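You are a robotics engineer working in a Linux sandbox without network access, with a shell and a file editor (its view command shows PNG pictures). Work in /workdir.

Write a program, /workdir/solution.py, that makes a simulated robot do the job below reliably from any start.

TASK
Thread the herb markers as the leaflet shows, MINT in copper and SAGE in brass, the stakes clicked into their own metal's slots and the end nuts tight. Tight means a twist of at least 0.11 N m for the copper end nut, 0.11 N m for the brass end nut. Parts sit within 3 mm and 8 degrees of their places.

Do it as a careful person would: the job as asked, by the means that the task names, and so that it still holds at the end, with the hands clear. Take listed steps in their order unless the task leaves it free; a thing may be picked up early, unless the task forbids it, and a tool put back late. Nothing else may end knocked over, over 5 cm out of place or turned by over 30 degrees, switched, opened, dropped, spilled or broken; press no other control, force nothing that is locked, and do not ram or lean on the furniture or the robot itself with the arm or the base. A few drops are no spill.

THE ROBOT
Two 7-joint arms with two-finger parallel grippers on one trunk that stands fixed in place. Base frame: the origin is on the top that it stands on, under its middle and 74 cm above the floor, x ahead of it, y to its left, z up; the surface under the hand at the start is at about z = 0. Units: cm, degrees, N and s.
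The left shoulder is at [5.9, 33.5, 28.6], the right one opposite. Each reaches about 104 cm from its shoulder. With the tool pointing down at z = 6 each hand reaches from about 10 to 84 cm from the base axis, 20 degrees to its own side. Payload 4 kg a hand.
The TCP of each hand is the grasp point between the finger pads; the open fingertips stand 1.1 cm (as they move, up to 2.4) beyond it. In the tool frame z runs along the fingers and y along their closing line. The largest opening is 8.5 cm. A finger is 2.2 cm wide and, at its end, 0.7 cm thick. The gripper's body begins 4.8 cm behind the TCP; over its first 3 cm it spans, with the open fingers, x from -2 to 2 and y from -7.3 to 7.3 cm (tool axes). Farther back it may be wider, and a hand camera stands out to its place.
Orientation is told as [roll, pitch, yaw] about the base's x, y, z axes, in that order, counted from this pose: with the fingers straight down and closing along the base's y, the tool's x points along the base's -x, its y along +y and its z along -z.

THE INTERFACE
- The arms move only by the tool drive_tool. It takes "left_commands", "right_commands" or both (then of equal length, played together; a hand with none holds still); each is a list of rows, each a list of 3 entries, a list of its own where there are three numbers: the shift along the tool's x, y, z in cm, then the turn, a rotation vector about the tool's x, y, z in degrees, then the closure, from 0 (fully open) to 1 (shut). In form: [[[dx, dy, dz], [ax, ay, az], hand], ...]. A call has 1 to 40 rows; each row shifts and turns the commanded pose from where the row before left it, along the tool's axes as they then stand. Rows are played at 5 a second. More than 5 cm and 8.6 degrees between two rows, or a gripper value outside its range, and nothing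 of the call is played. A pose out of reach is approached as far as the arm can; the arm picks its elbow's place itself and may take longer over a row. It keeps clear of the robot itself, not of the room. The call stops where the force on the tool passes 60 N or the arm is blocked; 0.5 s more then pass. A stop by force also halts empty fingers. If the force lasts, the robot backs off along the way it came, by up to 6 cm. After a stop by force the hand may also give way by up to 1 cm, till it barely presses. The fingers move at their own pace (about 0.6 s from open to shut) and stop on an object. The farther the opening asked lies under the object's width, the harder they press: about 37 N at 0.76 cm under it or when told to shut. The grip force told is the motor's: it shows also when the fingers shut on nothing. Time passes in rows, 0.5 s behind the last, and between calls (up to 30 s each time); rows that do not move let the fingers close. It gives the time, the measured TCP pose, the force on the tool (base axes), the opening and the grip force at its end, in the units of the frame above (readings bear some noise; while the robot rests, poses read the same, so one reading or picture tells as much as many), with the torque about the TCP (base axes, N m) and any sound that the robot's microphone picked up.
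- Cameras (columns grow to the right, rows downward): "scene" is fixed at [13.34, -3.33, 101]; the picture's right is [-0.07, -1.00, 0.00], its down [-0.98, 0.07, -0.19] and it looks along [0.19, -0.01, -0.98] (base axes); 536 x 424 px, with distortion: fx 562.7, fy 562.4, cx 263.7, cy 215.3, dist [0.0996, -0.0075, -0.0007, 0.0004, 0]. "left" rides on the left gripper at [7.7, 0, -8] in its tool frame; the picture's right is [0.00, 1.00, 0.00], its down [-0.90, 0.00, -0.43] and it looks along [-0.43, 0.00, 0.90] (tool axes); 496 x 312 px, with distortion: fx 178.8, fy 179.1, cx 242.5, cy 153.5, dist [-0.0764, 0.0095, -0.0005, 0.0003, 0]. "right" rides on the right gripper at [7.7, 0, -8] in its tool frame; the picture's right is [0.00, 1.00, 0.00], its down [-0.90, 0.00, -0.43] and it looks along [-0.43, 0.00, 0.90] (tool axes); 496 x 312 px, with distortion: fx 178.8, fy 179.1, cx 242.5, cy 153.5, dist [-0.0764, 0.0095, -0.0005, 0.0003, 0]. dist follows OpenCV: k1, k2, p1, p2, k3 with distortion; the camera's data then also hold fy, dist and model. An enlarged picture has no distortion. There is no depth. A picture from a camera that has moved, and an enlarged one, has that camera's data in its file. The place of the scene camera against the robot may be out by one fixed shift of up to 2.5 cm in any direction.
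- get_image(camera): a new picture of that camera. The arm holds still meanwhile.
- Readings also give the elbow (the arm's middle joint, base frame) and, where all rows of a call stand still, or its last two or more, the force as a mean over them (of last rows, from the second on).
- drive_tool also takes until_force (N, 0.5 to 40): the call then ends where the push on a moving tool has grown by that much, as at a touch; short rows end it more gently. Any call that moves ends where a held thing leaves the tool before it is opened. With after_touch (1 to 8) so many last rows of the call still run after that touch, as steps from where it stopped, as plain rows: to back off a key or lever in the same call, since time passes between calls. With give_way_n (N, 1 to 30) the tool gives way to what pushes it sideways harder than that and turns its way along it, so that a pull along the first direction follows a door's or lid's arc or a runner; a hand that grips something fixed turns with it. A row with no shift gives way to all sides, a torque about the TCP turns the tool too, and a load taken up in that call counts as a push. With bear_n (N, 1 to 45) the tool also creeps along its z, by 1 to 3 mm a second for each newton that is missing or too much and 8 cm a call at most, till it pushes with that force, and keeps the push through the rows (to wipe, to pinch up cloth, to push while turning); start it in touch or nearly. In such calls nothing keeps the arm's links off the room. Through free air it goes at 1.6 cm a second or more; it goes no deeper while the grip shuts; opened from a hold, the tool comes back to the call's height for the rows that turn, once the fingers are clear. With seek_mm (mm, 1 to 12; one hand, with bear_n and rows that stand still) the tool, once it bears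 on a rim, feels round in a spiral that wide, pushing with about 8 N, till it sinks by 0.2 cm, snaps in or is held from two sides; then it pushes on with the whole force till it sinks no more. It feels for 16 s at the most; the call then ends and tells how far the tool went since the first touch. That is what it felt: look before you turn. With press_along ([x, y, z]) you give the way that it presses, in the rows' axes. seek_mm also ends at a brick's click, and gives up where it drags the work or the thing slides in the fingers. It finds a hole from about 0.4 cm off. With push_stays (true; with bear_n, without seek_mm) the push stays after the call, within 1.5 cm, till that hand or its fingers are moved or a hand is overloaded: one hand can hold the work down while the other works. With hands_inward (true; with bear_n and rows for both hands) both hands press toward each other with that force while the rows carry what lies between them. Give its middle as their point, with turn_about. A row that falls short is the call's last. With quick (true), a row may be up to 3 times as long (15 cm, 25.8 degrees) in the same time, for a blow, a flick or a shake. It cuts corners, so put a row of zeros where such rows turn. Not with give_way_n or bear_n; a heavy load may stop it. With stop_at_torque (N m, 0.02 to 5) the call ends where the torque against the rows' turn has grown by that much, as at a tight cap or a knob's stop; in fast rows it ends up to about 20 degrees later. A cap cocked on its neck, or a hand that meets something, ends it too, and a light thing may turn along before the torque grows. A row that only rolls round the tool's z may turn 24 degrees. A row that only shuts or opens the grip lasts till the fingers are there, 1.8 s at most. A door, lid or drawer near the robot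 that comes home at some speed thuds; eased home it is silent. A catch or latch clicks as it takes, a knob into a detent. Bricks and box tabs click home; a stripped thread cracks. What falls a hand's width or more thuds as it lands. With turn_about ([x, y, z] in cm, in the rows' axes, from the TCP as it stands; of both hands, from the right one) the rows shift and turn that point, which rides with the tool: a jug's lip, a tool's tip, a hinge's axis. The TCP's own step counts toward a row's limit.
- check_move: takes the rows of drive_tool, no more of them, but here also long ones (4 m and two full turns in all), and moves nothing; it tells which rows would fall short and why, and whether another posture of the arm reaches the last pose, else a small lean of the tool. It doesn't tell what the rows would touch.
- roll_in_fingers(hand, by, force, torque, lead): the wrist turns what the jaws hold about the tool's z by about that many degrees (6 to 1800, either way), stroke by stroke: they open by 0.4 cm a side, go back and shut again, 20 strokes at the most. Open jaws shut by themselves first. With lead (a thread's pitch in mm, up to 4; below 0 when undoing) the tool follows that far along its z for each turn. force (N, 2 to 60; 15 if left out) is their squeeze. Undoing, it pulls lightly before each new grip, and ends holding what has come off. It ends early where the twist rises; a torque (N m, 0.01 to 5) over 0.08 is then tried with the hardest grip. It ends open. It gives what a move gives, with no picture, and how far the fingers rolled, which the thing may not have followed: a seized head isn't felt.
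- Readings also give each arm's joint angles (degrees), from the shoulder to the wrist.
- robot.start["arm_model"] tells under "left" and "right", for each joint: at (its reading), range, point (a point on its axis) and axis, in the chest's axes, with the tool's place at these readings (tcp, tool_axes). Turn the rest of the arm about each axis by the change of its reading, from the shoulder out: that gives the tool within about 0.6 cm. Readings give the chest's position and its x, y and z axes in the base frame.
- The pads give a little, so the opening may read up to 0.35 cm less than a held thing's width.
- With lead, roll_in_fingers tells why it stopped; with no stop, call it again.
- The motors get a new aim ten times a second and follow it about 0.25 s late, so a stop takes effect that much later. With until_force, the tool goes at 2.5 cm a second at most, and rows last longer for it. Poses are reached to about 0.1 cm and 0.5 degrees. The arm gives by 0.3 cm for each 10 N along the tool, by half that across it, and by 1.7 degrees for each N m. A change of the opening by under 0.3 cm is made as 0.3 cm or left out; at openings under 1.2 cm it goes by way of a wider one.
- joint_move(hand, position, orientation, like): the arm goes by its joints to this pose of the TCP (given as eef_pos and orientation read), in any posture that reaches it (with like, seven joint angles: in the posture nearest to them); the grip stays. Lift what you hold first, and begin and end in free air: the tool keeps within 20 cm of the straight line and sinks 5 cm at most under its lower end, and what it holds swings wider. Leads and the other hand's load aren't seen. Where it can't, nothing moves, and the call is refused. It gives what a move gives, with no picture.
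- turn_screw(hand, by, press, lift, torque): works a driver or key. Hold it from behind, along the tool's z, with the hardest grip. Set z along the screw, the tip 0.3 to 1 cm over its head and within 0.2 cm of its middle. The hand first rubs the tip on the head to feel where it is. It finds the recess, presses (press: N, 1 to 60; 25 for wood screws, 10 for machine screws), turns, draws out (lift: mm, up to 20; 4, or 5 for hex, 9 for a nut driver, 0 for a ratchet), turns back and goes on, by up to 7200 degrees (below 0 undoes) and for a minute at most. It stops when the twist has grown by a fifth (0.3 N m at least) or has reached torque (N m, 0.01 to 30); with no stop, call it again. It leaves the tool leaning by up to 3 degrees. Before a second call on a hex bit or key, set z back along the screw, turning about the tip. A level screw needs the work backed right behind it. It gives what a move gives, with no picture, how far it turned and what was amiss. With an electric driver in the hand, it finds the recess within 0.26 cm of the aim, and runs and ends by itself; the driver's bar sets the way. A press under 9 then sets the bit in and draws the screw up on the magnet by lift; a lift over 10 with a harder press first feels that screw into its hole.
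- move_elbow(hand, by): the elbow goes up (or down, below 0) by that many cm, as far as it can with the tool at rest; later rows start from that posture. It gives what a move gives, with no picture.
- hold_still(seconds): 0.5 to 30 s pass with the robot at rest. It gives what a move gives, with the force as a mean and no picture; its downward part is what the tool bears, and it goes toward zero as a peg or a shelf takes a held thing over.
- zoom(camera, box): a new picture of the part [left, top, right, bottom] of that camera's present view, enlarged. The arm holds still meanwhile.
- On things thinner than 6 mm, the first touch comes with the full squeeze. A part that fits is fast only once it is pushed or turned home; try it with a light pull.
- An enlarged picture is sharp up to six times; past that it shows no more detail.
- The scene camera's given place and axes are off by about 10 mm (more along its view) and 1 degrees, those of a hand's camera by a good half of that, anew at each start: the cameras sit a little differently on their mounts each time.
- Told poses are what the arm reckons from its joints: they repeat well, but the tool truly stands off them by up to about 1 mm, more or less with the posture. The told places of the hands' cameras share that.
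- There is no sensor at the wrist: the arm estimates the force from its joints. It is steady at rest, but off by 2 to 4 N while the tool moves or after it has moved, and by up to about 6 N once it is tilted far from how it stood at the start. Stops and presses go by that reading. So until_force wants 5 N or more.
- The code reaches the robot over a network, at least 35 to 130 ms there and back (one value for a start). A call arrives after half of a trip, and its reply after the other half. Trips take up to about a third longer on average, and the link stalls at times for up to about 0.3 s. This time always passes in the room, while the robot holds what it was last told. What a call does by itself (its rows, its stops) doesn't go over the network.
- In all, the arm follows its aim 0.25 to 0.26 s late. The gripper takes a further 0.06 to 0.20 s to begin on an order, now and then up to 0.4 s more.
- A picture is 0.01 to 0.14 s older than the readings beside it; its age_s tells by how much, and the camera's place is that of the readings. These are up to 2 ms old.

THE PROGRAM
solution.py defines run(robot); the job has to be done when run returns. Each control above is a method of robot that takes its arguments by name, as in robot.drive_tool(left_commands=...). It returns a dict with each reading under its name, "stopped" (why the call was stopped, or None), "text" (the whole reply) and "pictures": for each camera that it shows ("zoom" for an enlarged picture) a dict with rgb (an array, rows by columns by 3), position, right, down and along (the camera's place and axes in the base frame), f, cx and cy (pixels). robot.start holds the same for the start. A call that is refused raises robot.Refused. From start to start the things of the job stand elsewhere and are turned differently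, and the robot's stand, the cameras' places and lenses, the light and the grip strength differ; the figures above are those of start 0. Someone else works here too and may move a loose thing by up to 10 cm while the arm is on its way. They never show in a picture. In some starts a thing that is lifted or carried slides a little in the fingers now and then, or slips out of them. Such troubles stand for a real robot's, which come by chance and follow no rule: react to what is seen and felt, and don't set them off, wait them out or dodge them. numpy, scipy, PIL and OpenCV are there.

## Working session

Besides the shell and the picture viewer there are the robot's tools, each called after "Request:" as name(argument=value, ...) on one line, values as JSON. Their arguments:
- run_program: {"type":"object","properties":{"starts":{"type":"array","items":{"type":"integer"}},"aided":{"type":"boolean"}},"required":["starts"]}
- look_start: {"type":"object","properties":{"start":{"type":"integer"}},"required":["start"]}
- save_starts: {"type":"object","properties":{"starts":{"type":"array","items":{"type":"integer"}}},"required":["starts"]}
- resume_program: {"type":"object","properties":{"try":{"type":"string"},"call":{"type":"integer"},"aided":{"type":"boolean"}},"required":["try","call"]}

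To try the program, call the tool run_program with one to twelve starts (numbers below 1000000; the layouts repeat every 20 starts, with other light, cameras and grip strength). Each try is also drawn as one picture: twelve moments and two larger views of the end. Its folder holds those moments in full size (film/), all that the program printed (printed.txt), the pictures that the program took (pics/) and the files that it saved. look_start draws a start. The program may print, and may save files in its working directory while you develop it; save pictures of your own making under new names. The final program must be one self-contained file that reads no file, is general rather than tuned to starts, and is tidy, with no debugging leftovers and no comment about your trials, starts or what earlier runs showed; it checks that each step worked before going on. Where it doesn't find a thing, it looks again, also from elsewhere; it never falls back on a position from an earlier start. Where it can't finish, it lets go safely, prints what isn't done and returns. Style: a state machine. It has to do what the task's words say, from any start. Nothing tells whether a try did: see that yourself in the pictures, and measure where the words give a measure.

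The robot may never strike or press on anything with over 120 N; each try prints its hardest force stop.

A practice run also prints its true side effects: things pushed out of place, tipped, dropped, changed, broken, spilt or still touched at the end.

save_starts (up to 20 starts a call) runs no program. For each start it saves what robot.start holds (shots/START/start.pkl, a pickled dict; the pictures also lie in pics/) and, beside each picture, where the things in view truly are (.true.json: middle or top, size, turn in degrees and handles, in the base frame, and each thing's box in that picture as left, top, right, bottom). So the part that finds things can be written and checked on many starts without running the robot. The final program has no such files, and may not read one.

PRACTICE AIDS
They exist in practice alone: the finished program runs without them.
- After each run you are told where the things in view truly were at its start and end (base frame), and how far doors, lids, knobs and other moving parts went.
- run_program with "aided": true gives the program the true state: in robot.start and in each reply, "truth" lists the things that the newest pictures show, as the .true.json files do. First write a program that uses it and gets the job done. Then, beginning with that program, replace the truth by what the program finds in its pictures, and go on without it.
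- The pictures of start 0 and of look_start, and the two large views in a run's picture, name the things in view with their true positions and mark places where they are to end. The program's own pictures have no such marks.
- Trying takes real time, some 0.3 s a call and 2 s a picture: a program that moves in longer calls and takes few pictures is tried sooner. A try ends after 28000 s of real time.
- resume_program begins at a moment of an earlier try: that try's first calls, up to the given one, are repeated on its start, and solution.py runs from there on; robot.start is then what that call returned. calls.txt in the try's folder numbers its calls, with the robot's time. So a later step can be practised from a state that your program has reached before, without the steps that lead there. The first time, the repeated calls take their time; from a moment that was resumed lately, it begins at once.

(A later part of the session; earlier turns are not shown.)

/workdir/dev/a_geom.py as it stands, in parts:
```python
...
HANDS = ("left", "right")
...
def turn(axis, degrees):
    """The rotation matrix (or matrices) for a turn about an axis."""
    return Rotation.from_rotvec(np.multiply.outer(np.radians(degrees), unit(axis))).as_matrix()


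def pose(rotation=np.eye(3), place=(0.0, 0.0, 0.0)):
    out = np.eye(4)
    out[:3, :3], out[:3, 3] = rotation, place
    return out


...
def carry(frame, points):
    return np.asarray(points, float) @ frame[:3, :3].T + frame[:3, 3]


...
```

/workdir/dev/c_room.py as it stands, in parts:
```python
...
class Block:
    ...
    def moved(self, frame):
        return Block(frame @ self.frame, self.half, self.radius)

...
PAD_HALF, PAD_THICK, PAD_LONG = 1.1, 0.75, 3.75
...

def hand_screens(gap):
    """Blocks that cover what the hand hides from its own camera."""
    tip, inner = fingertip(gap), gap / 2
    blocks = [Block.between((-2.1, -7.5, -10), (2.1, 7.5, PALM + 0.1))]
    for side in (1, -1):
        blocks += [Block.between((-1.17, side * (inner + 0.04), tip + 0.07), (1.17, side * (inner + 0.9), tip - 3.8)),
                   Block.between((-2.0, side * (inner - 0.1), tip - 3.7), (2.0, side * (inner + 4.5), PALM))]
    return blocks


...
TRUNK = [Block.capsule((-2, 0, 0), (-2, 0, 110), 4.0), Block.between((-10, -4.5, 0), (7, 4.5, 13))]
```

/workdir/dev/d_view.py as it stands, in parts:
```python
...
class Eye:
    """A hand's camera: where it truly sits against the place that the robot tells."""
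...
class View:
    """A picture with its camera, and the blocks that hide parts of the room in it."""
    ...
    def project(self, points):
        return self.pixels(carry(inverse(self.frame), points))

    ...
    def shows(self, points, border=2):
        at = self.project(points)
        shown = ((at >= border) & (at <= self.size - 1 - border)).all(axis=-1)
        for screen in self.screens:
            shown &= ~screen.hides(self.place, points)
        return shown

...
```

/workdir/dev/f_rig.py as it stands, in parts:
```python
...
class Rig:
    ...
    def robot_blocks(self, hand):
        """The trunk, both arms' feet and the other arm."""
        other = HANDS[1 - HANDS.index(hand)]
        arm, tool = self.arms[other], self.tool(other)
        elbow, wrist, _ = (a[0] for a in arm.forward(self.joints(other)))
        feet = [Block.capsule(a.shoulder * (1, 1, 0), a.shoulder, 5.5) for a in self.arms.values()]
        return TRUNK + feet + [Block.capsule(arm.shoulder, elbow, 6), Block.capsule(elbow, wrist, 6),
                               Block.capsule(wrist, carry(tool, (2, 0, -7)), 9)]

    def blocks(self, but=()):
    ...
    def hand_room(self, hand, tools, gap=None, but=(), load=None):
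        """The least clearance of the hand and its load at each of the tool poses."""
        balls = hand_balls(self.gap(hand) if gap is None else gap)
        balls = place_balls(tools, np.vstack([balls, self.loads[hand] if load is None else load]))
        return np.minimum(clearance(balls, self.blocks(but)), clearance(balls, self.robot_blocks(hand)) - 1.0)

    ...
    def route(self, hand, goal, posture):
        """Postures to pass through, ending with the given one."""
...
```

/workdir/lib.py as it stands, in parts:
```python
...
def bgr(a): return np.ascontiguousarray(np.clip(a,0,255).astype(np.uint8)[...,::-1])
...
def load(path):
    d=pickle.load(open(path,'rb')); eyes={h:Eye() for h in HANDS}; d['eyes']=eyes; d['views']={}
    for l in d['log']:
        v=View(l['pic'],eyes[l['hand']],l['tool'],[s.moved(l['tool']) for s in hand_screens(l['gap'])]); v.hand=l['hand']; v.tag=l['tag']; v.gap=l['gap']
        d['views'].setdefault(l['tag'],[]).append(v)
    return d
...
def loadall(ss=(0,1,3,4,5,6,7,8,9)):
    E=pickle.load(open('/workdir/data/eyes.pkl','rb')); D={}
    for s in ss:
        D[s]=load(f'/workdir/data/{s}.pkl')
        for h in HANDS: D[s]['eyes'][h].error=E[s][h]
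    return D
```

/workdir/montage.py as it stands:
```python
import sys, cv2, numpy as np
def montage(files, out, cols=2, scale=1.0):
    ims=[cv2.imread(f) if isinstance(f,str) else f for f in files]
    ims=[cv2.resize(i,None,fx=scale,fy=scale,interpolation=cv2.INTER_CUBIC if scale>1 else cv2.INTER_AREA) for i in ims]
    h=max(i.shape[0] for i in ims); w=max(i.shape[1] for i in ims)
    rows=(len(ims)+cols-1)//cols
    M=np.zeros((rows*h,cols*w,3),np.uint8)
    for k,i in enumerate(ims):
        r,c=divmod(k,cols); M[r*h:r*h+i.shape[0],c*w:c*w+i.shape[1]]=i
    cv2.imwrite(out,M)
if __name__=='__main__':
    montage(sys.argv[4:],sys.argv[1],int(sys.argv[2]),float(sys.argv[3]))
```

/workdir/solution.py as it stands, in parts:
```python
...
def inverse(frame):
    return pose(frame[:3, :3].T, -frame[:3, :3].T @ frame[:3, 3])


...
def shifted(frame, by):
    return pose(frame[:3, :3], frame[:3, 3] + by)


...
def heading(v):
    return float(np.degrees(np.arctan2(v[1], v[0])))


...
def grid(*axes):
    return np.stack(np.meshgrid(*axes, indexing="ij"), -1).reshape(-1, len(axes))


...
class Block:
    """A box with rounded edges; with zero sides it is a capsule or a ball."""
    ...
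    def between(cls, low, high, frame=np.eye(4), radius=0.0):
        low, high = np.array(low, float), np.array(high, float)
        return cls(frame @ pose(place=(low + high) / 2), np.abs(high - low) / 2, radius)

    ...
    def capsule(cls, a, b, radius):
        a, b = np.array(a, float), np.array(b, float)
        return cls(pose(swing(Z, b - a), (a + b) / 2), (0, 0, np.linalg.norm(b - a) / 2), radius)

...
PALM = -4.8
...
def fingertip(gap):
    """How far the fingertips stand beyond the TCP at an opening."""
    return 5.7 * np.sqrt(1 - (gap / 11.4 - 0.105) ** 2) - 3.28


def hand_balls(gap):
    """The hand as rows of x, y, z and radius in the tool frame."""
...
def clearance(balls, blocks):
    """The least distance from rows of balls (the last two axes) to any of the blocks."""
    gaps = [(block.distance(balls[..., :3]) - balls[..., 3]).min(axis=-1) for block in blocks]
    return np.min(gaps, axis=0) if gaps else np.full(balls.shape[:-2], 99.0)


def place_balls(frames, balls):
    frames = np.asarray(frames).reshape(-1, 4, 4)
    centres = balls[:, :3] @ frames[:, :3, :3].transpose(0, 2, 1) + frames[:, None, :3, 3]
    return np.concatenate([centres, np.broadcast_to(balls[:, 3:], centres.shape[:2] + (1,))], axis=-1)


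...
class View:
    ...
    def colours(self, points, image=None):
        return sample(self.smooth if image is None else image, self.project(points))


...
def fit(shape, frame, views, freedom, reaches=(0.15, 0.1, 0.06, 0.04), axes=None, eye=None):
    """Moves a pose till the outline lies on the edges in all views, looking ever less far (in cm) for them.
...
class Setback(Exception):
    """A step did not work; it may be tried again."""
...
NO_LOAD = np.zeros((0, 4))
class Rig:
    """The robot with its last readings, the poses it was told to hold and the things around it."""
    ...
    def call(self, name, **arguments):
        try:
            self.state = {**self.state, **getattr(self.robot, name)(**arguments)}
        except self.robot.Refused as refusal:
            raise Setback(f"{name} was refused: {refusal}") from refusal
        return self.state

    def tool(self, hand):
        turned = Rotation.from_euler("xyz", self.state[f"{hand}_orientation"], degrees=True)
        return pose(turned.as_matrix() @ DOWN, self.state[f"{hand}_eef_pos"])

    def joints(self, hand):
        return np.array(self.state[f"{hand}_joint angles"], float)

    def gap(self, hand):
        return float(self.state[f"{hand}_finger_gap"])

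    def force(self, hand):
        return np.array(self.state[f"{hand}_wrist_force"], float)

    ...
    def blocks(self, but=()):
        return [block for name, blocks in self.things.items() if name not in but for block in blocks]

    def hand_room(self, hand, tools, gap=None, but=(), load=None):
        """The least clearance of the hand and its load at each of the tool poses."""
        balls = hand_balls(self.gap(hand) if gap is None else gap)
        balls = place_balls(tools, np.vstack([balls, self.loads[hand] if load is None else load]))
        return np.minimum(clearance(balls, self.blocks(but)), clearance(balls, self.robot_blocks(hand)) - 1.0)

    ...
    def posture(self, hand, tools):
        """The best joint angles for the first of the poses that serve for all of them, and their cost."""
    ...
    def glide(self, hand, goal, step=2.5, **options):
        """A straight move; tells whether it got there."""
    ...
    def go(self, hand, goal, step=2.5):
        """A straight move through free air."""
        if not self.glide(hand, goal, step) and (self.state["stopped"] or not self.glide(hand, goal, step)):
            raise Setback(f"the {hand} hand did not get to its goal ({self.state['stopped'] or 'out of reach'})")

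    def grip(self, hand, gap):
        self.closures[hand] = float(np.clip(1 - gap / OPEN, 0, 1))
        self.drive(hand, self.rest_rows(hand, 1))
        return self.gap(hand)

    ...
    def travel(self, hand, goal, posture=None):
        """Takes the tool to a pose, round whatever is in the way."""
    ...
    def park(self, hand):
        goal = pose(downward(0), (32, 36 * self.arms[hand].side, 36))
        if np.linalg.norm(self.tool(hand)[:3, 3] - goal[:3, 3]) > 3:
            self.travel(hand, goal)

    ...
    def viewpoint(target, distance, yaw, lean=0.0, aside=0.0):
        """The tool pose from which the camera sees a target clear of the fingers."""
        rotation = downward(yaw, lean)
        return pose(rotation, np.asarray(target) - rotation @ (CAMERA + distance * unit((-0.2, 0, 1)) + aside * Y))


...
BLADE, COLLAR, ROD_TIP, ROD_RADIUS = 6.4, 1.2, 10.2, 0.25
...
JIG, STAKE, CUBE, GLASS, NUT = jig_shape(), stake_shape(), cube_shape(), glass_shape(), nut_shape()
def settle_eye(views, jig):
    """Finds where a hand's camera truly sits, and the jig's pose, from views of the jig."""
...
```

```bash
cd /workdir; cat > t5.py <<'E'
from lib import *
D=loadall((3,7,8))
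ims=[]
for s in (3,8):
    st=D[s]['start']
    vs=[View(st['pictures']['scene'],Eye())]+[View(st['pictures'][h],D[s]['eyes'][h]) for h in HANDS]
    t=D[s]['truth']['leaflet']; L=pose(turn(Z,t['yaw']+90),t['centre'])
    for v in vs:
        im=bgr(v.rgb)
        for dx,col in ((-9.65,(0,0,255)),(0,(0,255,0)),(9.65,(255,0,0))):
            P=carry(L,[(-9.65,-21,-13.25),(-9.65,21,-13.25),(dx,21,13.25),(dx,-21,13.25),(-9.65,-21,-13.25)])
            Q=np.vstack([np.linspace(a,b,20) for a,b in zip(P,P[1:])])
            for p in v.project(Q)[v.shows(Q)]: cv2.circle(im,tuple(int(x) for x in p),1,col,-1)
        ims.append(im)
montage(ims,'v/m.png',3,1.1)
E
python3 t5.py
```

```text
(no output)
```

View /workdir/v/m.png

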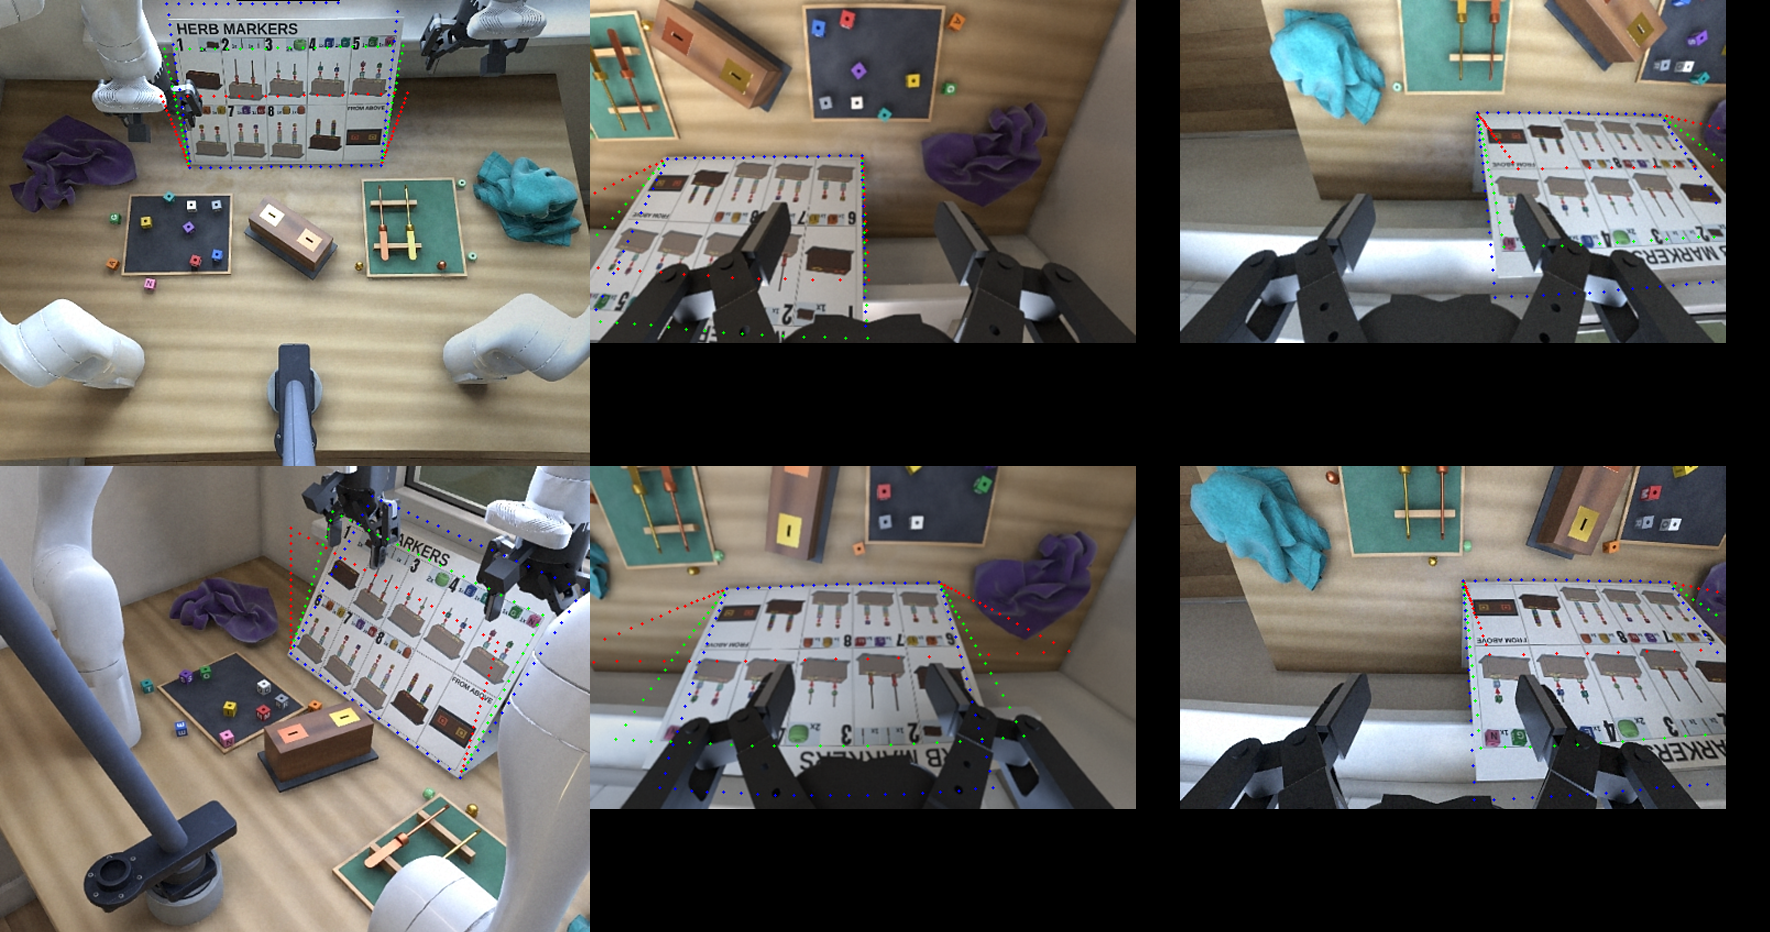

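```bash
cd /workdir
cat > dev/x_dev.py <<'E'

import pickle, time
np.set_printoptions(precision=2,suppress=True,linewidth=170)
class Dev:
    def __init__(s,robot): s.rig=Rig(robot); s.log=[]; s.truth={}; s.note()
    def note(s):
        for t in s.rig.state.get('truth',[]):
            key=t['name'] if 'glass' not in t['name'] else 'glass%d_%d'%(round(t['centre'][0]),round(t['centre'][1]))
            s.truth[key]=t
    def look(s,tag,h,pts,spare):
        rig=s.rig; v=rig.look(h,pts,spare); s.note(); s.log.append(dict(tag=tag,hand=h,pic=rig.state['pictures']['zoom'],tool=rig.tool(h),gap=rig.gap(h),joints=rig.joints(h),eye=rig.eyes[h].error,truth=rig.state.get('truth'))); return v
    def say(s,tag,h):
        rig=s.rig; t=rig.state['text']; print(tag,rig.tool(h)[:3,3],'F',rig.force(h),'gap',rig.gap(h),'|',[l for l in t.split('\n') if not l.startswith(('left_','right_','chest','time_s'))])
    def room(s):
        rig=s.rig; t=s.truth['leaflet']; L=pose(turn(Z,t['yaw']+90),t['centre'])@pose(turn(Y,30),(-9.65,0,-13.25))
        rig.things['leaflet']=[Block.between((0,-21,0),(6,21,30.6),L)]
        rig.things['wall']=[Block.between((-50,55,0),(100,90,150))]
        jig=s.truth['threading jig']; J=pose(turn(Z,jig['yaw']),jig['centre']+np.array([0,0,3.7]))
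        rig.things['jig']=[Block.between((-8,-3.2,-7.4),(8,3.2,0),J)]; return J
    def calib(s,h,J):
        rig=s.rig; vs=[]
        for yaw,lean in ((-60,0),(-150,0),(-240,0),(-180,25),(-90,-20),(0,20)):
            T=rig.viewpoint(J[:3,3],20,yaw+(30 if h=='left' else 0),lean)
            try:
                if rig.hand_room(h,T)[0]<2: raise Setback('room')
                rig.travel(h,T)
            except Setback as e: print(h,yaw,lean,e); continue
            vs.append(s.look('jig',h,carry(J,grid((-8,8),(-3.2,3.2),[0])),.7))
        J,a=settle_eye(vs,J); print('jig',h,J[:3,3],heading(J[:3,0]),a)
        cols=[vs[0].colours(carry(J,[(k*4.5+1.3,1,0),(k*4.5-1.3,-1,0)])).mean(0) for k in (1,-1)]
        yel=[(c[1]-c[2])/(c[0]-c[2]) for c in cols]
        return J@pose(turn(Z,180)) if yel[0]>yel[1] else J
def delta(F,F2): d=inverse(F)@F2; return np.r_[d[:3,3],np.degrees(Rotation.from_matrix(d[:3,:3]).as_rotvec())]
def run(robot):
    d=Dev(robot)
    try: body(d,d.rig,d.truth,d.look,d.say)
    finally: pickle.dump(dict(log=d.log,truth=d.truth),open('log.pkl','wb'))
E
cat > build.sh <<'E'
#!/bin/bash
cd /workdir; cat dev/[a-w]_*.py $(for x in "$@"; do echo dev/$x.py; done) > solution.py; python3 -m py_compile solution.py && wc solution.py
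E
cat > dev/x3.py <<'E'
def body(d,rig,truth,look,say):
    for h in HANDS: look('first',h,carry(rig.tool(h),grid((-30,10),(-60,60),[30])),0)
    rig.call('get_image',camera='scene'); d.note()
    J=d.room(); Js={}
    rig.park('left'); Js['right']=d.calib('right',J); rig.park('right'); Js['left']=J=d.calib('left',J); rig.park('left')
    print('STATE',repr({h:(Js[h].round(4).tolist(),rig.eyes[h].error.round(5).tolist()) for h in HANDS}))
    def ball(held): return np.c_[carry(held,np.outer(np.linspace(-BLADE,ROD_TIP,12),Z)),np.full(12,.5)]
    for metal,side in (('copper',1),('brass',-1)):
        h='right'; c=np.array(truth[metal+' marker stake']['centre']); S=pose(np.column_stack([Y,Z,X]),c-1.9*X)
        G=pose(np.column_stack([-Z,X,-Y]),(0,fingertip(1.8)-.7,.6)); T=S@G; pre=shifted(T,Z*7)
        rig.grip(h,3.2); rig.travel(h,pre,rig.posture(h,[pre,T])[0])
        look('stake_pre',h,carry(S,[(0,0,-BLADE),(0,0,4)]),1)
        rig.go(h,T); say('at',h); look('stake_at',h,carry(S,[(0,0,-BLADE),(0,0,4)]),1)
        rig.grip(h,0); say('gripped',h); rig.go(h,shifted(T,Z*8)); say('lifted',h)
        held=inverse(G)
        def inhand(tag,h,free):
            nonlocal held
            F=rig.tool(h)@held; v=look(tag,h,carry(F,[(0,0,-BLADE),(0,0,2)]),1)
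            F2,a=fit(STAKE,F,[v],free,(.3,.2,.1,.05)); print(tag,delta(F,F2),a); held=inverse(rig.tool(h))@F2
        inhand('stake_held',h,(.1,.3,.3,3,1,5)); rig.loads[h]=ball(held)
        best=None; t0=time.time()
        for x,y,yaw,th,flip in itertools.product((30,36),(-18,-8),(0,25,-25),(35,50),(1,-1)):
            M=pose(turn(Z,yaw)@turn(X,-th)@turn(Z,180),(x,y,22))
            K=pose(np.column_stack([-flip*X,flip*Y,-Z]),(0,0,ROD_TIP+PALM+.6)); Tg=M@inverse(held); Tr=M@K; Tp=Tr@pose(place=(0,0,-8))
            if min(clearance(place_balls(Tg,np.vstack([hand_balls(2),rig.loads[h]])),rig.blocks()).min(),clearance(place_balls([Tr,Tp],hand_balls(2)),rig.blocks()).min())<2: continue
            qg,cg=rig.posture('right',[Tg]); qr,cr=rig.posture('left',[Tp,Tr])
            if best is None or cg+cr<best[0]: best=(cg+cr,(x,y,yaw,th,flip),qg,qr,M,K,Tg,Tr,Tp)
        print('handover',best[:4],time.time()-t0); _,_,qg,qr,M,K,Tg,Tr,Tp=best
        rig.travel(h,Tg,qg); h='left'; rig.grip(h,2.5); rig.travel(h,Tp,qr)
        v=look('hand_pre',h,carry(M,[(0,0,-BLADE),(0,0,ROD_TIP)]),1); F2,a=fit(STAKE,M,[v],(.3,.3,.3,3,3,5),(.3,.2,.1,.05)); print('seen by left',delta(M,F2),a)
        rig.go(h,Tr); say('at rod',h); look('hand_at',h,carry(M,[(0,0,-BLADE),(0,0,ROD_TIP)]),1)
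        rig.grip(h,0); say('both',h); say('both','right')
        rig.grip('right',3.5); rig.loads['right']=NO_LOAD; rig.go('right',Tg@pose(place=(0,0,-6))); rig.park('right')
        held=inverse(K); inhand('stake_left',h,(.3,.05,.3,.5,3,8)); rig.loads[h]=ball(held)
        best=None
        for yaw in (0,180):
            seat=J@pose(turn(Z,yaw),(side*4.5,0,0)); Ts=[shifted(seat,Z*z)@inverse(held) for z in (BLADE+3.5,BLADE,0)]
            q,cost=rig.posture(h,Ts); print(yaw,q,cost,rig.hand_room(h,Ts,load=NO_LOAD))
            if q is not None and (best is None or cost<best[0]): best=(cost,q,seat,Ts)
        _,q,seat,Ts=best
        rig.travel(h,Ts[0],q); inhand('stake_hover',h,(.3,.05,.3,.5,3,8))
        rig.go(h,shifted(seat,Z*(BLADE+.6))@inverse(held)); say('hover',h)
        v=look('stake_slot',h,carry(seat,grid((-2,2),(-1.6,1.6),[0,2])),.3)
        J2,a=fit(JIG,J,[v],(.3,.3,.01,.01,.01,.01),(.15,.08,.05)); print('jig again',J2[:3,3]-J[:3,3],a)
        for z in (BLADE-.3,BLADE-1,BLADE-2,2,.6,.3,0,-.3,-.6,-.9,-1.2,-1.5,-1.8,-2.1):
            goal=shifted(seat,Z*z)@inverse(held); rig.glide(h,goal,step=.4); rig.aims[h]=goal if not rig.state['stopped'] else rig.tool(h)
            say('in %.1f (%.2f)'%(z,(rig.tool(h)@held)[2,3]-J[2,3]),h)
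            if rig.state['stopped'] or abs(rig.force(h)[2])>45: break
        look('stake_in',h,carry(seat,grid((-2,2),(-1.6,1.6),[0,2])),.3)
        rig.grip(h,2.5); rig.loads[h]=NO_LOAD; say('open',h)
        rig.go(h,shifted(rig.aims[h],Z*11))
        look('stake_done',h,carry(seat,[(0,0,0),(0,0,ROD_TIP)]),2); print(truth[metal+' marker stake'])
        rig.things[metal]=[Block.capsule(seat[:3,3],carry(seat,Z*ROD_TIP),.9)]
        rig.park(h)
E
./build.sh x_dev x3
```

```text
  902  5223 45552 solution.py
```

Request:
run_program(starts=[0,3], aided=true)

```text
start 0: the program crashed; ended at 0 s after 3 calls; force stops 0; side effects: none; picture: runs/009_start0/film.png
truly, at the start (base frame, cm): threading jig middle [38.7, -6.2, 3.7], turned 1.0 degrees; round glass bead middle [48.5, -35.2, 1.4], turned 125.0 degrees; teal letter bead middle [38.1, 18.9, 1.7], turned 172.0 degrees; pink letter bead middle [31.5, 16.4, 1.7], turned 53.0 degrees; yellow letter bead middle [33.8, 6.4, 1.3], turned 43.0 degrees; red letter bead middle [28.1, 22.8, 1.7], turned 85.0 degrees; round glass bead middle [37.9, -18.6, 0.6], turned -98.0 degrees; blue letter bead middle [46.9, 6.8, 0.9], turned 118.0 degrees; green letter bead middle [32.1, 11.6, 1.7], turned -154.0 degrees; orange letter bead middle [36.8, 15.0, 1.7], turned -122.0 degrees; purple letter bead middle [34.5, 27.4, 1.7], turned 97.0 degrees; copper marker stake middle [38.0, -23.5, 2.8], turned -90.0 degrees; copper end nut middle [43.4, -18.7, 0.9], turned -30.0 degrees; brass marker stake middle [38.0, -29.0, 2.8], turned -90.0 degrees; brass end nut middle [25.5, -29.9, 0.9], turned 120.0 degrees; white letter bead middle [42.4, 15.9, 1.7], turned -87.0 degrees
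truly, at the end (base frame, cm): threading jig middle [38.7, -6.2, 3.7], turned 1.0 degrees; round glass bead middle [48.5, -35.2, 1.4], turned 125.0 degrees; teal letter bead middle [38.1, 18.9, 1.7], turned 172.0 degrees; pink letter bead middle [31.5, 16.4, 1.7], turned 53.0 degrees; yellow letter bead middle [33.8, 6.4, 1.3], turned 43.0 degrees; red letter bead middle [28.1, 22.8, 1.7], turned 85.0 degrees; round glass bead middle [37.9, -18.6, 0.6], turned -98.0 degrees; blue letter bead middle [46.9, 6.8, 0.9], turned 118.0 degrees; green letter bead middle [32.1, 11.6, 1.7], turned -154.0 degrees; orange letter bead middle [36.8, 15.0, 1.7], turned -122.0 degrees; purple letter bead middle [34.5, 27.4, 1.7], turned 97.0 degrees; copper marker stake middle [38.0, -23.5, 2.8], turned -90.0 degrees; copper end nut middle [43.4, -18.7, 0.9], turned -30.0 degrees; brass marker stake middle [38.0, -29.0, 2.8], turned -90.0 degrees; brass end nut middle [25.5, -29.9, 0.9], turned 120.0 degrees; white letter bead middle [42.4, 15.9, 1.7], turned -87.0 degrees
Traceback (most recent call last):
  File "solution.py", line 847, in run
    try: body(d,d.rig,d.truth,d.look,d.say)
         ~~~~^^^^^^^^^^^^^^^^^^^^^^^^^^^^^^
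  File "solution.py", line 852, in body
    J=d.room(); Js={}
  File "solution.py", line 826, in room
    rig=s.rig; t=s.truth['leaflet']; L=pose(turn(Z,t['yaw']+90),t['centre'])@pose(turn(Y,30),(-9.65,0,-13.25))
                 ~~~~~~~^^^^^^^^^^^
KeyError: 'leaflet'

start 3: the program crashed; ended at 0 s after 3 calls; force stops 0; side effects: none; picture: runs/009_start3/film.png
truly, at the start (base frame, cm): threading jig middle [30.3, 0.3, 3.7], turned 54.0 degrees; round glass bead middle [42.3, -36.2, 0.6], turned 81.0 degrees; teal letter bead middle [39.4, 25.6, 1.7], turned -124.0 degrees; pink letter bead middle [20.9, 28.4, 0.9], turned -100.0 degrees; yellow letter bead middle [33.9, 30.0, 1.7], turned -174.0 degrees; red letter bead middle [25.4, 19.5, 1.7], turned -17.0 degrees; round glass bead middle [26.0, -36.4, 0.6], turned -95.0 degrees; blue letter bead middle [26.5, 15.2, 1.7], turned 168.0 degrees; green letter bead middle [35.1, 36.7, 0.9], turned 177.0 degrees; orange letter bead middle [25.3, 36.1, 0.9], turned 155.0 degrees; purple letter bead middle [32.5, 21.2, 1.7], turned -51.0 degrees; copper marker stake middle [33.0, -18.5, 2.8], turned -90.0 degrees; copper end nut middle [24.0, -29.9, 1.7], turned -153.0 degrees; brass marker stake middle [33.0, -24.0, 2.8], turned -90.0 degrees; brass end nut middle [24.3, -13.6, 0.9], turned -146.0 degrees; white letter bead middle [37.4, 20.9, 1.7], turned -87.0 degrees
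truly, at the end (base frame, cm): threading jig middle [30.3, 0.3, 3.7], turned 54.0 degrees; round glass bead middle [42.3, -36.2, 0.6], turned 81.0 degrees; teal letter bead middle [39.4, 25.6, 1.7], turned -124.0 degrees; pink letter bead middle [20.9, 28.4, 0.9], turned -100.0 degrees; yellow letter bead middle [33.9, 30.0, 1.7], turned -174.0 degrees; red letter bead middle [25.4, 19.5, 1.7], turned -17.0 degrees; round glass bead middle [26.0, -36.4, 0.6], turned -95.0 degrees; blue letter bead middle [26.5, 15.2, 1.7], turned 168.0 degrees; green letter bead middle [35.1, 36.7, 0.9], turned 177.0 degrees; orange letter bead middle [25.3, 36.1, 0.9], turned 155.0 degrees; purple letter bead middle [32.5, 21.2, 1.7], turned -51.0 degrees; copper marker stake middle [33.0, -18.5, 2.8], turned -90.0 degrees; copper end nut middle [24.0, -29.9, 1.7], turned -153.0 degrees; brass marker stake middle [33.0, -24.0, 2.8], turned -90.0 degrees; brass end nut middle [24.3, -13.6, 0.9], turned -146.0 degrees; white letter bead middle [37.4, 20.9, 1.7], turned -87.0 degrees
Traceback (most recent call last):
  File "solution.py", line 847, in run
    try: body(d,d.rig,d.truth,d.look,d.say)
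         ~~~~^^^^^^^^^^^^^^^^^^^^^^^^^^^^^^
  File "solution.py", line 852, in body
    J=d.room(); Js={}
  File "solution.py", line 826, in room
    rig=s.rig; t=s.truth['leaflet']; L=pose(turn(Z,t['yaw']+90),t['centre'])@pose(turn(Y,30),(-9.65,0,-13.25))
                 ~~~~~~~^^^^^^^^^^^
KeyError: 'leaflet'
```

```bash
cd /workdir; python3 - <<'E'
s=open('dev/x_dev.py').read()
s=s.replace("t=s.truth['leaflet'];","t=dict(yaw=-90,centre=[s.truth['copper marker stake']['centre'][0]+23 if 'gx' not in s.truth else s.truth['gx']+23,0,13.3]);").replace("Block.between((0,-21,0),(6,21,30.6),L)","Block.between((0,-29,0),(6,33,30.6),L)")
open('dev/x_dev.py','w').write(s)
s=open('dev/x3.py').read()
s=s.replace("""    for h in HANDS: look('first',h,carry(rig.tool(h),grid((-30,10),(-60,60),[30])),0)
    rig.call('get_image',camera='scene'); d.note()
""","")
open('dev/x3.py','w').write(s)
E
./build.sh x_dev x3
```

```text
  900  5225 45518 solution.py
```

Request:
run_program(starts=[0,3], aided=true)

```text
start 0: the program crashed; ended at 128 s after 39 calls; force stops 0; side effects: marker stake1 is still touched; picture: runs/010_start0/film.png
truly, at the start (base frame, cm): threading jig middle [38.7, -6.2, 3.7], turned 1.0 degrees; round glass bead middle [48.5, -35.2, 1.4], turned 125.0 degrees; teal letter bead middle [38.1, 18.9, 1.7], turned 172.0 degrees; pink letter bead middle [31.5, 16.4, 1.7], turned 53.0 degrees; yellow letter bead middle [33.8, 6.4, 1.3], turned 43.0 degrees; red letter bead middle [28.1, 22.8, 1.7], turned 85.0 degrees; round glass bead middle [37.9, -18.6, 0.6], turned -98.0 degrees; blue letter bead middle [46.9, 6.8, 0.9], turned 118.0 degrees; green letter bead middle [32.1, 11.6, 1.7], turned -154.0 degrees; orange letter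 bead middle [36.8, 15.0, 1.7], turned -122.0 degrees; purple letter bead middle [34.5, 27.4, 1.7], turned 97.0 degrees; copper marker stake middle [38.0, -23.5, 2.8], turned -90.0 degrees; copper end nut middle [43.4, -18.7, 0.9], turned -30.0 degrees; brass marker stake middle [38.0, -29.0, 2.8], turned -90.0 degrees; brass end nut middle [25.5, -29.9, 0.9], turned 120.0 degrees; white letter bead middle [42.4, 15.9, 1.7], turned -87.0 degrees
truly, at the end (base frame, cm): threading jig middle [38.7, -6.2, 3.7], turned 1.0 degrees; round glass bead middle [48.5, -35.2, 1.4], turned 125.0 degrees; teal letter bead middle [38.1, 18.9, 1.7], turned 172.0 degrees; pink letter bead middle [31.5, 16.4, 1.7], turned 53.0 degrees; yellow letter bead middle [33.8, 6.4, 1.3], turned 43.0 degrees; red letter bead middle [28.1, 22.8, 1.7], turned 85.0 degrees; round glass bead middle [37.9, -18.6, 0.6], turned -98.0 degrees; blue letter bead middle [46.9, 6.8, 0.9], turned 118.0 degrees; green letter bead middle [32.1, 11.6, 1.7], turned -154.0 degrees; orange letter bead middle [36.8, 15.0, 1.7], turned -122.0 degrees; purple letter bead middle [34.5, 27.4, 1.7], turned 97.0 degrees; copper marker stake middle [36.0, -16.9, 23.5], turned 0.0 degrees; copper end nut middle [43.4, -18.7, 0.9], turned -30.0 degrees; brass marker stake middle [38.0, -29.0, 2.8], turned -90.0 degrees; brass end nut middle [25.5, -29.9, 0.9], turned 120.0 degrees; green bead board middle [37.9, -30.0, 1.3], turned -90.0 degrees
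jig right [38.79 -6.25  7.35] 1.06624526906532 0.8493236203925599
jig left [38.73 -6.29  7.27] 1.6170560166224532 0.832695856894437
STATE {'left': ([[-0.9996, 0.0282, 0.0, 38.7332], [-0.0282, -0.9996, 0.0, -6.2909], [0.0, 0.0, 1.0, 7.2726], [0.0, 0.0, 0.0, 1.0]], [[0.99996, 0.00824, 0.00201, 0.30385], [-0.00824, 0.99997, -6e-05, 0.1607], [-0.00201, 5e-05, 1.0, -1.09951], [0.0, 0.0, 0.0, 1.0]]), 'right': ([[-0.9998, 0.0186, 0.0, 38.79], [-0.0186, -0.9998, 0.0, -6.25], [0.0, 0.0, 1.0, 7.3503], [0.0, 0.0, 0.0, 1.0]], [[0.99999, 0.00317, -0.00387, -0.04864], [-0.00319, 0.99998, -0.00615, 0.25504], [0.00385, 0.00616, 0.99997, -0.30916], [0.0, 0.0, 0.0, 1.0]])}
at [ 36.72 -23.51   4.47] F [-0.4  1.4  2. ] gap 3.18 | ["right joints allow a turn about the tool's z of: [360.0, -80.0]"]
gripped [ 36.72 -23.51   4.51] F [-0.3  1.4  2.4] gap 1.78 | ["right joints allow a turn about the tool's z of: [360.0, -80.0]"]
lifted [ 36.7  -23.55  12.53] F [-0.7  0.6 -0.4] gap 1.78 | ["right joints allow a turn about the tool's z of: [360.0, -100.0]"]
stake_held [0.06 0.01 0.08 0.61 0.37 0.11] 0.7073023068453774
handover (1.188371662053011, (36, -18, 0, 35, 1), array([-53.11,  28.62, -42.2 , 125.34, -43.74,  56.24, -45.5 ]), array([ 16.26,  15.85, -30.51,  95.8 , -22.58,  47.35, -32.02])) 0.20386862754821777
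Traceback (most recent call last):
  File "solution.py", line 847, in run
    try: body(d,d.rig,d.truth,d.look,d.say)
         ~~~~^^^^^^^^^^^^^^^^^^^^^^^^^^^^^^
  File "solution.py", line 875, in body
    rig.travel(h,Tg,qg); h='left'; rig.grip(h,2.5); rig.travel(h,Tp,qr)
                                                    ~~~~~~~~~~^^^^^^^^^
  File "solution.py", line 706, in travel
    for stop in self.route(hand, goal, posture)[:-1]:
                ~~~~~~~~~~^^^^^^^^^^^^^^^^^^^^^
  File "solution.py", line 691, in route
    raise Setback(f"there is no free way for the {hand} arm")
<run_path>.Setback: there is no free way for the left arm

start 3: the program crashed; ended at 129 s after 41 calls; force stops 0; side effects: marker stake1 is still touched; picture: runs/010_start3/film.png
truly, at the start (base frame, cm): threading jig middle [30.3, 0.3, 3.7], turned 54.0 degrees; round glass bead middle [42.3, -36.2, 0.6], turned 81.0 degrees; teal letter bead middle [39.4, 25.6, 1.7], turned -124.0 degrees; pink letter bead middle [20.9, 28.4, 0.9], turned -100.0 degrees; yellow letter bead middle [33.9, 30.0, 1.7], turned -174.0 degrees; red letter bead middle [25.4, 19.5, 1.7], turned -17.0 degrees; round glass bead middle [26.0, -36.4, 0.6], turned -95.0 degrees; blue letter bead middle [26.5, 15.2, 1.7], turned 168.0 degrees; green letter bead middle [35.1, 36.7, 0.9], turned 177.0 degrees; orange letter bead middle [25.3, 36.1, 0.9], turned 155.0 degrees; purple letter bead middle [32.5, 21.2, 1.7], turned -51.0 degrees; copper marker stake middle [33.0, -18.5, 2.8], turned -90.0 degrees; copper end nut middle [24.0, -29.9, 1.7], turned -153.0 degrees; brass marker stake middle [33.0, -24.0, 2.8], turned -90.0 degrees; brass end nut middle [24.3, -13.6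, 0.9], turned -146.0 degrees; white letter bead middle [37.4, 20.9, 1.7], turned -87.0 degrees
truly, at the end (base frame, cm): threading jig middle [30.3, 0.3, 3.7], turned 54.0 degrees; round glass bead middle [42.3, -36.2, 0.6], turned 81.0 degrees; teal letter bead middle [39.4, 25.6, 1.7], turned -124.0 degrees; pink letter bead middle [20.9, 28.4, 0.9], turned -100.0 degrees; yellow letter bead middle [33.9, 30.0, 1.7], turned -174.0 degrees; red letter bead middle [25.4, 19.5, 1.7], turned -17.0 degrees; round glass bead middle [26.0, -36.4, 0.6], turned -95.0 degrees; blue letter bead middle [26.5, 15.2, 1.7], turned 168.0 degrees; green letter bead middle [35.1, 36.7, 0.9], turned 177.0 degrees; orange letter bead middle [25.3, 36.1, 0.9], turned 155.0 degrees; purple letter bead middle [32.5, 21.2, 1.7], turned -51.0 degrees; copper marker stake middle [36.0, -17.0, 23.5], turned 1.0 degrees; copper end nut middle [24.0, -29.9, 1.7], turned -153.0 degrees; brass marker stake middle [33.0, -24.0, 2.8], turned -90.0 degrees; brass end nut middle [24.3, -13.6, 0.9], turned -146.0 degrees; green bead board middle [32.9, -25.0, 1.3], turned -90.0 degrees
jig right [30.25  0.29  7.39] 53.04390969567905 0.851059525556348
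jig left [30.23  0.26  7.31] 53.40926325230773 0.8320628850115673
STATE {'left': ([[-0.5961, 0.8029, 0.0, 30.2286], [-0.8029, -0.5961, 0.0, 0.2597], [0.0, -0.0, 1.0, 7.307], [0.0, 0.0, 0.0, 1.0]], [[0.99995, -0.00489, -0.00859, -0.22585], [0.00489, 0.99999, -0.00046, 0.34835], [0.0086, 0.00041, 0.99996, 0.20973], [0.0, 0.0, 0.0, 1.0]]), 'right': ([[-0.6012, 0.7991, 0.0, 30.2474], [-0.7991, -0.6012, 0.0, 0.291], [0.0, -0.0, 1.0, 7.3896], [0.0, 0.0, 0.0, 1.0]], [[0.99983, -0.01394, -0.01247, 0.33291], [0.01403, 0.99988, 0.00691, 0.80476], [0.01237, -0.00709, 0.9999, -0.15367], [0.0, 0.0, 0.0, 1.0]])}
at [ 31.7  -18.47   4.47] F [0.2 0.2 0.3] gap 3.16 | ["right joints allow a turn about the tool's z of: [360.0, -100.0]"]
gripped [ 31.68 -18.47   4.56] F [-0.3 -1.3  2. ] gap 1.79 | ["right joints allow a turn about the tool's z of: [360.0, -100.0]"]
lifted [ 31.63 -18.52  12.52] F [-0.9  0.5 -0.5] gap 1.79 | ["right joints allow a turn about the tool's z of: [360.0, -110.0]"]
stake_held [-0.   -0.1   0.04  0.02 -0.78 -0.43] 0.7701493801522415
handover (1.1443729218873857, (36, -18, 0, 35, 1), array([-53.09,  28.25, -42.66, 124.79, -42.78,  56.65, -45.76]), array([ 16.23,  15.82, -30.55,  95.81, -22.57,  47.36, -32.04])) 0.205183744430542
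Traceback (most recent call last):
  File "solution.py", line 847, in run
    try: body(d,d.rig,d.truth,d.look,d.say)
         ~~~~^^^^^^^^^^^^^^^^^^^^^^^^^^^^^^
  File "solution.py", line 875, in body
    rig.travel(h,Tg,qg); h='left'; rig.grip(h,2.5); rig.travel(h,Tp,qr)
                                                    ~~~~~~~~~~^^^^^^^^^
  File "solution.py", line 706, in travel
    for stop in self.route(hand, goal, posture)[:-1]:
                ~~~~~~~~~~^^^^^^^^^^^^^^^^^^^^^
  File "solution.py", line 691, in route
    raise Setback(f"there is no free way for the {hand} arm")
<run_path>.Setback: there is no free way for the left arm
```

```bash
cd /workdir; python3 - <<'E'
s=open('dev/f_rig.py').read()
s=s.replace('''        return TRUNK + feet + [Block.capsule(arm.shoulder, elbow, 6), Block.capsule(elbow, wrist, 6),
                               Block.capsule(wrist, carry(tool, (2, 0, -7)), 9)]
''','''        limbs = [Block.capsule(arm.shoulder, elbow, 6), Block.capsule(elbow, wrist, 6)]
        return TRUNK + feet + limbs + [block.moved(tool) for block in hand_blocks(self.gap(other))]
''')
s=s.replace("clearance(balls, self.robot_blocks(hand)) - 1.0)","clearance(balls, self.robot_blocks(hand)) - 0.3)")
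open('dev/f_rig.py','w').write(s)
s=open('dev/c_room.py').read()
s=s.replace('''def hand_screens(gap):''','''def hand_blocks(gap):
    """The hand and wrist as an obstacle for the other arm."""
    tip, outer = fingertip(gap), gap / 2 + PAD_THICK
    return [Block.between((-PAD_HALF, -outer, tip), (PAD_HALF, outer, tip - 3.5)),
            Block.between((-1, -outer - 1.5, tip - 4.2), (1, outer + 1.5, -5), radius=1.0),
            Block.between((-1, -6.3, -5.5), (1, 6.3, -9), radius=1.0),
            Block.between((0, -2.5, -10), (8.4, 2.5, -16), radius=2.5), Block.capsule((0, 0, -11), (0, 0, -31), 5)]


def hand_screens(gap):''')
open('dev/c_room.py','w').write(s)
E
cat > t6.py <<'E'
from lib import *
class R: pass
for s in range(10):
    r=R(); r.start=pickle.load(open(f'shots/{s}/start.pkl','rb')); rig=Rig(r)
    print(s,[(h,rig.tool(h)[:3,3],rig.joints(h)) for h in HANDS])
    if s==2:
        h='right'; c=np.array([30,-23,0]); T=rig.viewpoint(c,45,0,11); q=rig.posture(h,[T])[0]; print(q); print(rig.route(h,T,q))
print(r.start['arm_model']['left']['range'])
E
python3 t6.py
```

```text
0 [('left', array([42.54, 17.44, 32.07]), array([-15.6,  19.5, -53.4,  88.6,  15.8,  79.8, 141. ])), ('right', array([ 45.56, -29.74,  33.21]), array([-44.9,  33.3, -84.1,  86.8,  33.2,  89.4, 141.6]))]
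1 [('left', array([36.86,  7.93, 32.61]), array([ 25.4,  13.2, -17.2,  88.5,   3.9,  78.9, 137. ])), ('right', array([ 36.98, -27.26,  36.5 ]), array([116.6, -29.2,  71.2,  97. ,  27.5,  92.9, 133.6]))]
2 [('left', array([46.04, -0.16, 37.99]), array([ 35.1,  29.8,  -9. ,  53.6,   4.5,  96.7, 137.4])), ('right', array([ 48.66, -57.4 ,  27.09]), array([ -10.9,   28. ,   30.9,   79.5,  -14.4,   76.3, -137.9]))]
[-38.88  27.84 -84.77  87.89  19.83  97.11 134.04]
[array([-38.88,  27.84, -84.77,  87.89,  19.83,  97.11, 134.04])]
3 [('left', array([40.72, 21.3 , 28.55]), array([-35.7,  30.4, -82.5,  98.4,  30.7,  79.1, 127.9])), ('right', array([ 47.36, -26.64,  33.47]), array([-36.8,  34.8, -80.9,  82.5,  34.3,  91. , 138.5]))]
4 [('left', array([45.87, -3.62, 37.89]), array([ 46.5,  33.2,   9.5,  47.6,  -5.3,  99.5, 140.5])), ('right', array([ 42.56, -46.1 ,  34.88]), array([  22.8,   13.5,   55.1,   88.5,  -11.1,   83.6, -147.3]))]
5 [('left', array([42.47, 17.68, 34.69]), array([  3.8,  13.1, -24.3,  85.5,   5.4,  82.6, 151.8])), ('right', array([ 41.91, -19.15,  31.79]), array([-23.1,  19.8, -60.4,  91.1,  17.4,  79.3, 140.7]))]
6 [('left', array([36.67,  8.38, 35.87]), array([ 24.8,  12. , -17.5,  84.1,   3.6,  84.5, 137.7])), ('right', array([ 36.39, -28.09,  37.16]), array([114.2, -29.5,  68.5,  96.9,  27.6,  94.3, 134. ]))]
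7 [('left', array([42.04, 18.67, 32.33]), array([ -6.1,  14.1, -35.5,  90.1,   8.3,  78.6, 149.7])), ('right', array([ 41.44, -19.92,  34.12]), array([-30.1,  22. , -71.6,  88.5,  20.9,  84.6, 137.7]))]
8 [('left', array([43.03, 16.15, 29.21]), array([  0.9,  17.5, -31.3,  91.3,   9.3,  74. , 146.2])), ('right', array([ 44.19, -12.83,  29.86]), array([  0.4,  22.2, -39.8,  85.9,  14.4,  77.1, 138.7]))]
9 [('left', array([44.29, 12.29, 32.32]), array([  6.5,  20.4, -31.6,  81.7,  10.7,  80.9, 141.8])), ('right', array([ 46.99, -27.33,  32.64]), array([-38.3,  33.7, -79.5,  84.6,  33. ,  88.6, 140. ]))]
[[-175.0, 175.0], [-126.0, 126.0], [-175.0, 175.0], [2.0, 145.0], [-175.0, 175.0], [-117.0, 117.0], [-175.0, 175.0]]
```

```bash
cd /workdir; ./build.sh x_dev x3
```

```text
  909  5293 46025 solution.py
```

Request:
run_program(starts=[3], aided=true)

```text
start 3: the program crashed; ended at 129 s after 41 calls; force stops 0; side effects: marker stake1 is still touched; picture: runs/011_start3/film.png
truly, at the start (base frame, cm): threading jig middle [30.3, 0.3, 3.7], turned 54.0 degrees; round glass bead middle [42.3, -36.2, 0.6], turned 81.0 degrees; teal letter bead middle [39.4, 25.6, 1.7], turned -124.0 degrees; pink letter bead middle [20.9, 28.4, 0.9], turned -100.0 degrees; yellow letter bead middle [33.9, 30.0, 1.7], turned -174.0 degrees; red letter bead middle [25.4, 19.5, 1.7], turned -17.0 degrees; round glass bead middle [26.0, -36.4, 0.6], turned -95.0 degrees; blue letter bead middle [26.5, 15.2, 1.7], turned 168.0 degrees; green letter bead middle [35.1, 36.7, 0.9], turned 177.0 degrees; orange letter bead middle [25.3, 36.1, 0.9], turned 155.0 degrees; purple letter bead middle [32.5, 21.2, 1.7], turned -51.0 degrees; copper marker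 stake middle [33.0, -18.5, 2.8], turned -90.0 degrees; copper end nut middle [24.0, -29.9, 1.7], turned -153.0 degrees; brass marker stake middle [33.0, -24.0, 2.8], turned -90.0 degrees; brass end nut middle [24.3, -13.6, 0.9], turned -146.0 degrees; white letter bead middle [37.4, 20.9, 1.7], turned -87.0 degrees
truly, at the end (base frame, cm): threading jig middle [30.3, 0.3, 3.7], turned 54.0 degrees; round glass bead middle [42.3, -36.2, 0.6], turned 81.0 degrees; teal letter bead middle [39.4, 25.6, 1.7], turned -124.0 degrees; pink letter bead middle [20.9, 28.4, 0.9], turned -100.0 degrees; yellow letter bead middle [33.9, 30.0, 1.7], turned -174.0 degrees; red letter bead middle [25.4, 19.5, 1.7], turned -17.0 degrees; round glass bead middle [26.0, -36.4, 0.6], turned -95.0 degrees; blue letter bead middle [26.5, 15.2, 1.7], turned 168.0 degrees; green letter bead middle [35.1, 36.7, 0.9], turned 177.0 degrees; orange letter bead middle [25.3, 36.1, 0.9], turned 155.0 degrees; purple letter bead middle [32.5, 21.2, 1.7], turned -51.0 degrees; copper marker stake middle [36.0, -17.0, 23.6], turned 1.0 degrees; copper end nut middle [24.0, -29.9, 1.7], turned -153.0 degrees; brass marker stake middle [33.0, -24.0, 2.8], turned -90.0 degrees; brass end nut middle [24.3, -13.6, 0.9], turned -146.0 degrees; green bead board middle [32.9, -25.0, 1.3], turned -90.0 degrees
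jig right [30.25  0.3   7.35] 53.147798424186234 0.8464127179307764
jig left [30.23  0.26  7.32] 53.3585850849576 0.8363737426273946
STATE {'left': ([[-0.5968, 0.8024, 0.0, 30.2335], [-0.8024, -0.5968, 0.0, 0.2627], [0.0, 0.0, 1.0, 7.3228], [0.0, 0.0, 0.0, 1.0]], [[0.99996, -0.00543, -0.00691, -0.25619], [0.00541, 0.99998, -0.00232, 0.39033], [0.00692, 0.00228, 0.99997, 0.21128], [0.0, 0.0, 0.0, 1.0]]), 'right': ([[-0.5998, 0.8002, 0.0, 30.2494], [-0.8002, -0.5998, 0.0, 0.3027], [0.0, -0.0, 1.0, 7.3532], [0.0, 0.0, 0.0, 1.0]], [[0.99985, -0.01194, -0.01267, 0.3457], [0.01205, 0.99989, 0.00906, 0.74364], [0.01256, -0.00921, 0.99988, -0.12764], [0.0, 0.0, 0.0, 1.0]])}
at [ 31.64 -18.5    4.45] F [-0.6 -0.4  0.5] gap 3.16 | ["right joints allow a turn about the tool's z of: [360.0, -100.0]"]
gripped [ 31.65 -18.49   4.49] F [-0.5 -0.7 -0.4] gap 1.79 | ["right joints allow a turn about the tool's z of: [360.0, -100.0]"]
lifted [ 31.63 -18.49  12.51] F [-0.3  0.2 -0.5] gap 1.79 | ["right joints allow a turn about the tool's z of: [360.0, -110.0]"]
stake_held [-0.03 -0.05  0.03  0.38 -0.48 -0.63] 0.7673494110468825
handover (1.141870077403277, (36, -18, 0, 35, 1), array([-52.77,  28.57, -42.25, 124.73, -42.91,  56.88, -45.71]), array([ 16.23,  15.82, -30.55,  95.81, -22.57,  47.36, -32.04])) 0.2344374656677246
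Traceback (most recent call last):
  File "solution.py", line 856, in run
    try: body(d,d.rig,d.truth,d.look,d.say)
         ~~~~^^^^^^^^^^^^^^^^^^^^^^^^^^^^^^
  File "solution.py", line 884, in body
    rig.travel(h,Tg,qg); h='left'; rig.grip(h,2.5); rig.travel(h,Tp,qr)
                                                    ~~~~~~~~~~^^^^^^^^^
  File "solution.py", line 715, in travel
    for stop in self.route(hand, goal, posture)[:-1]:
                ~~~~~~~~~~^^^^^^^^^^^^^^^^^^^^^
  File "solution.py", line 700, in route
    raise Setback(f"there is no free way for the {hand} arm")
<run_path>.Setback: there is no free way for the left arm
```

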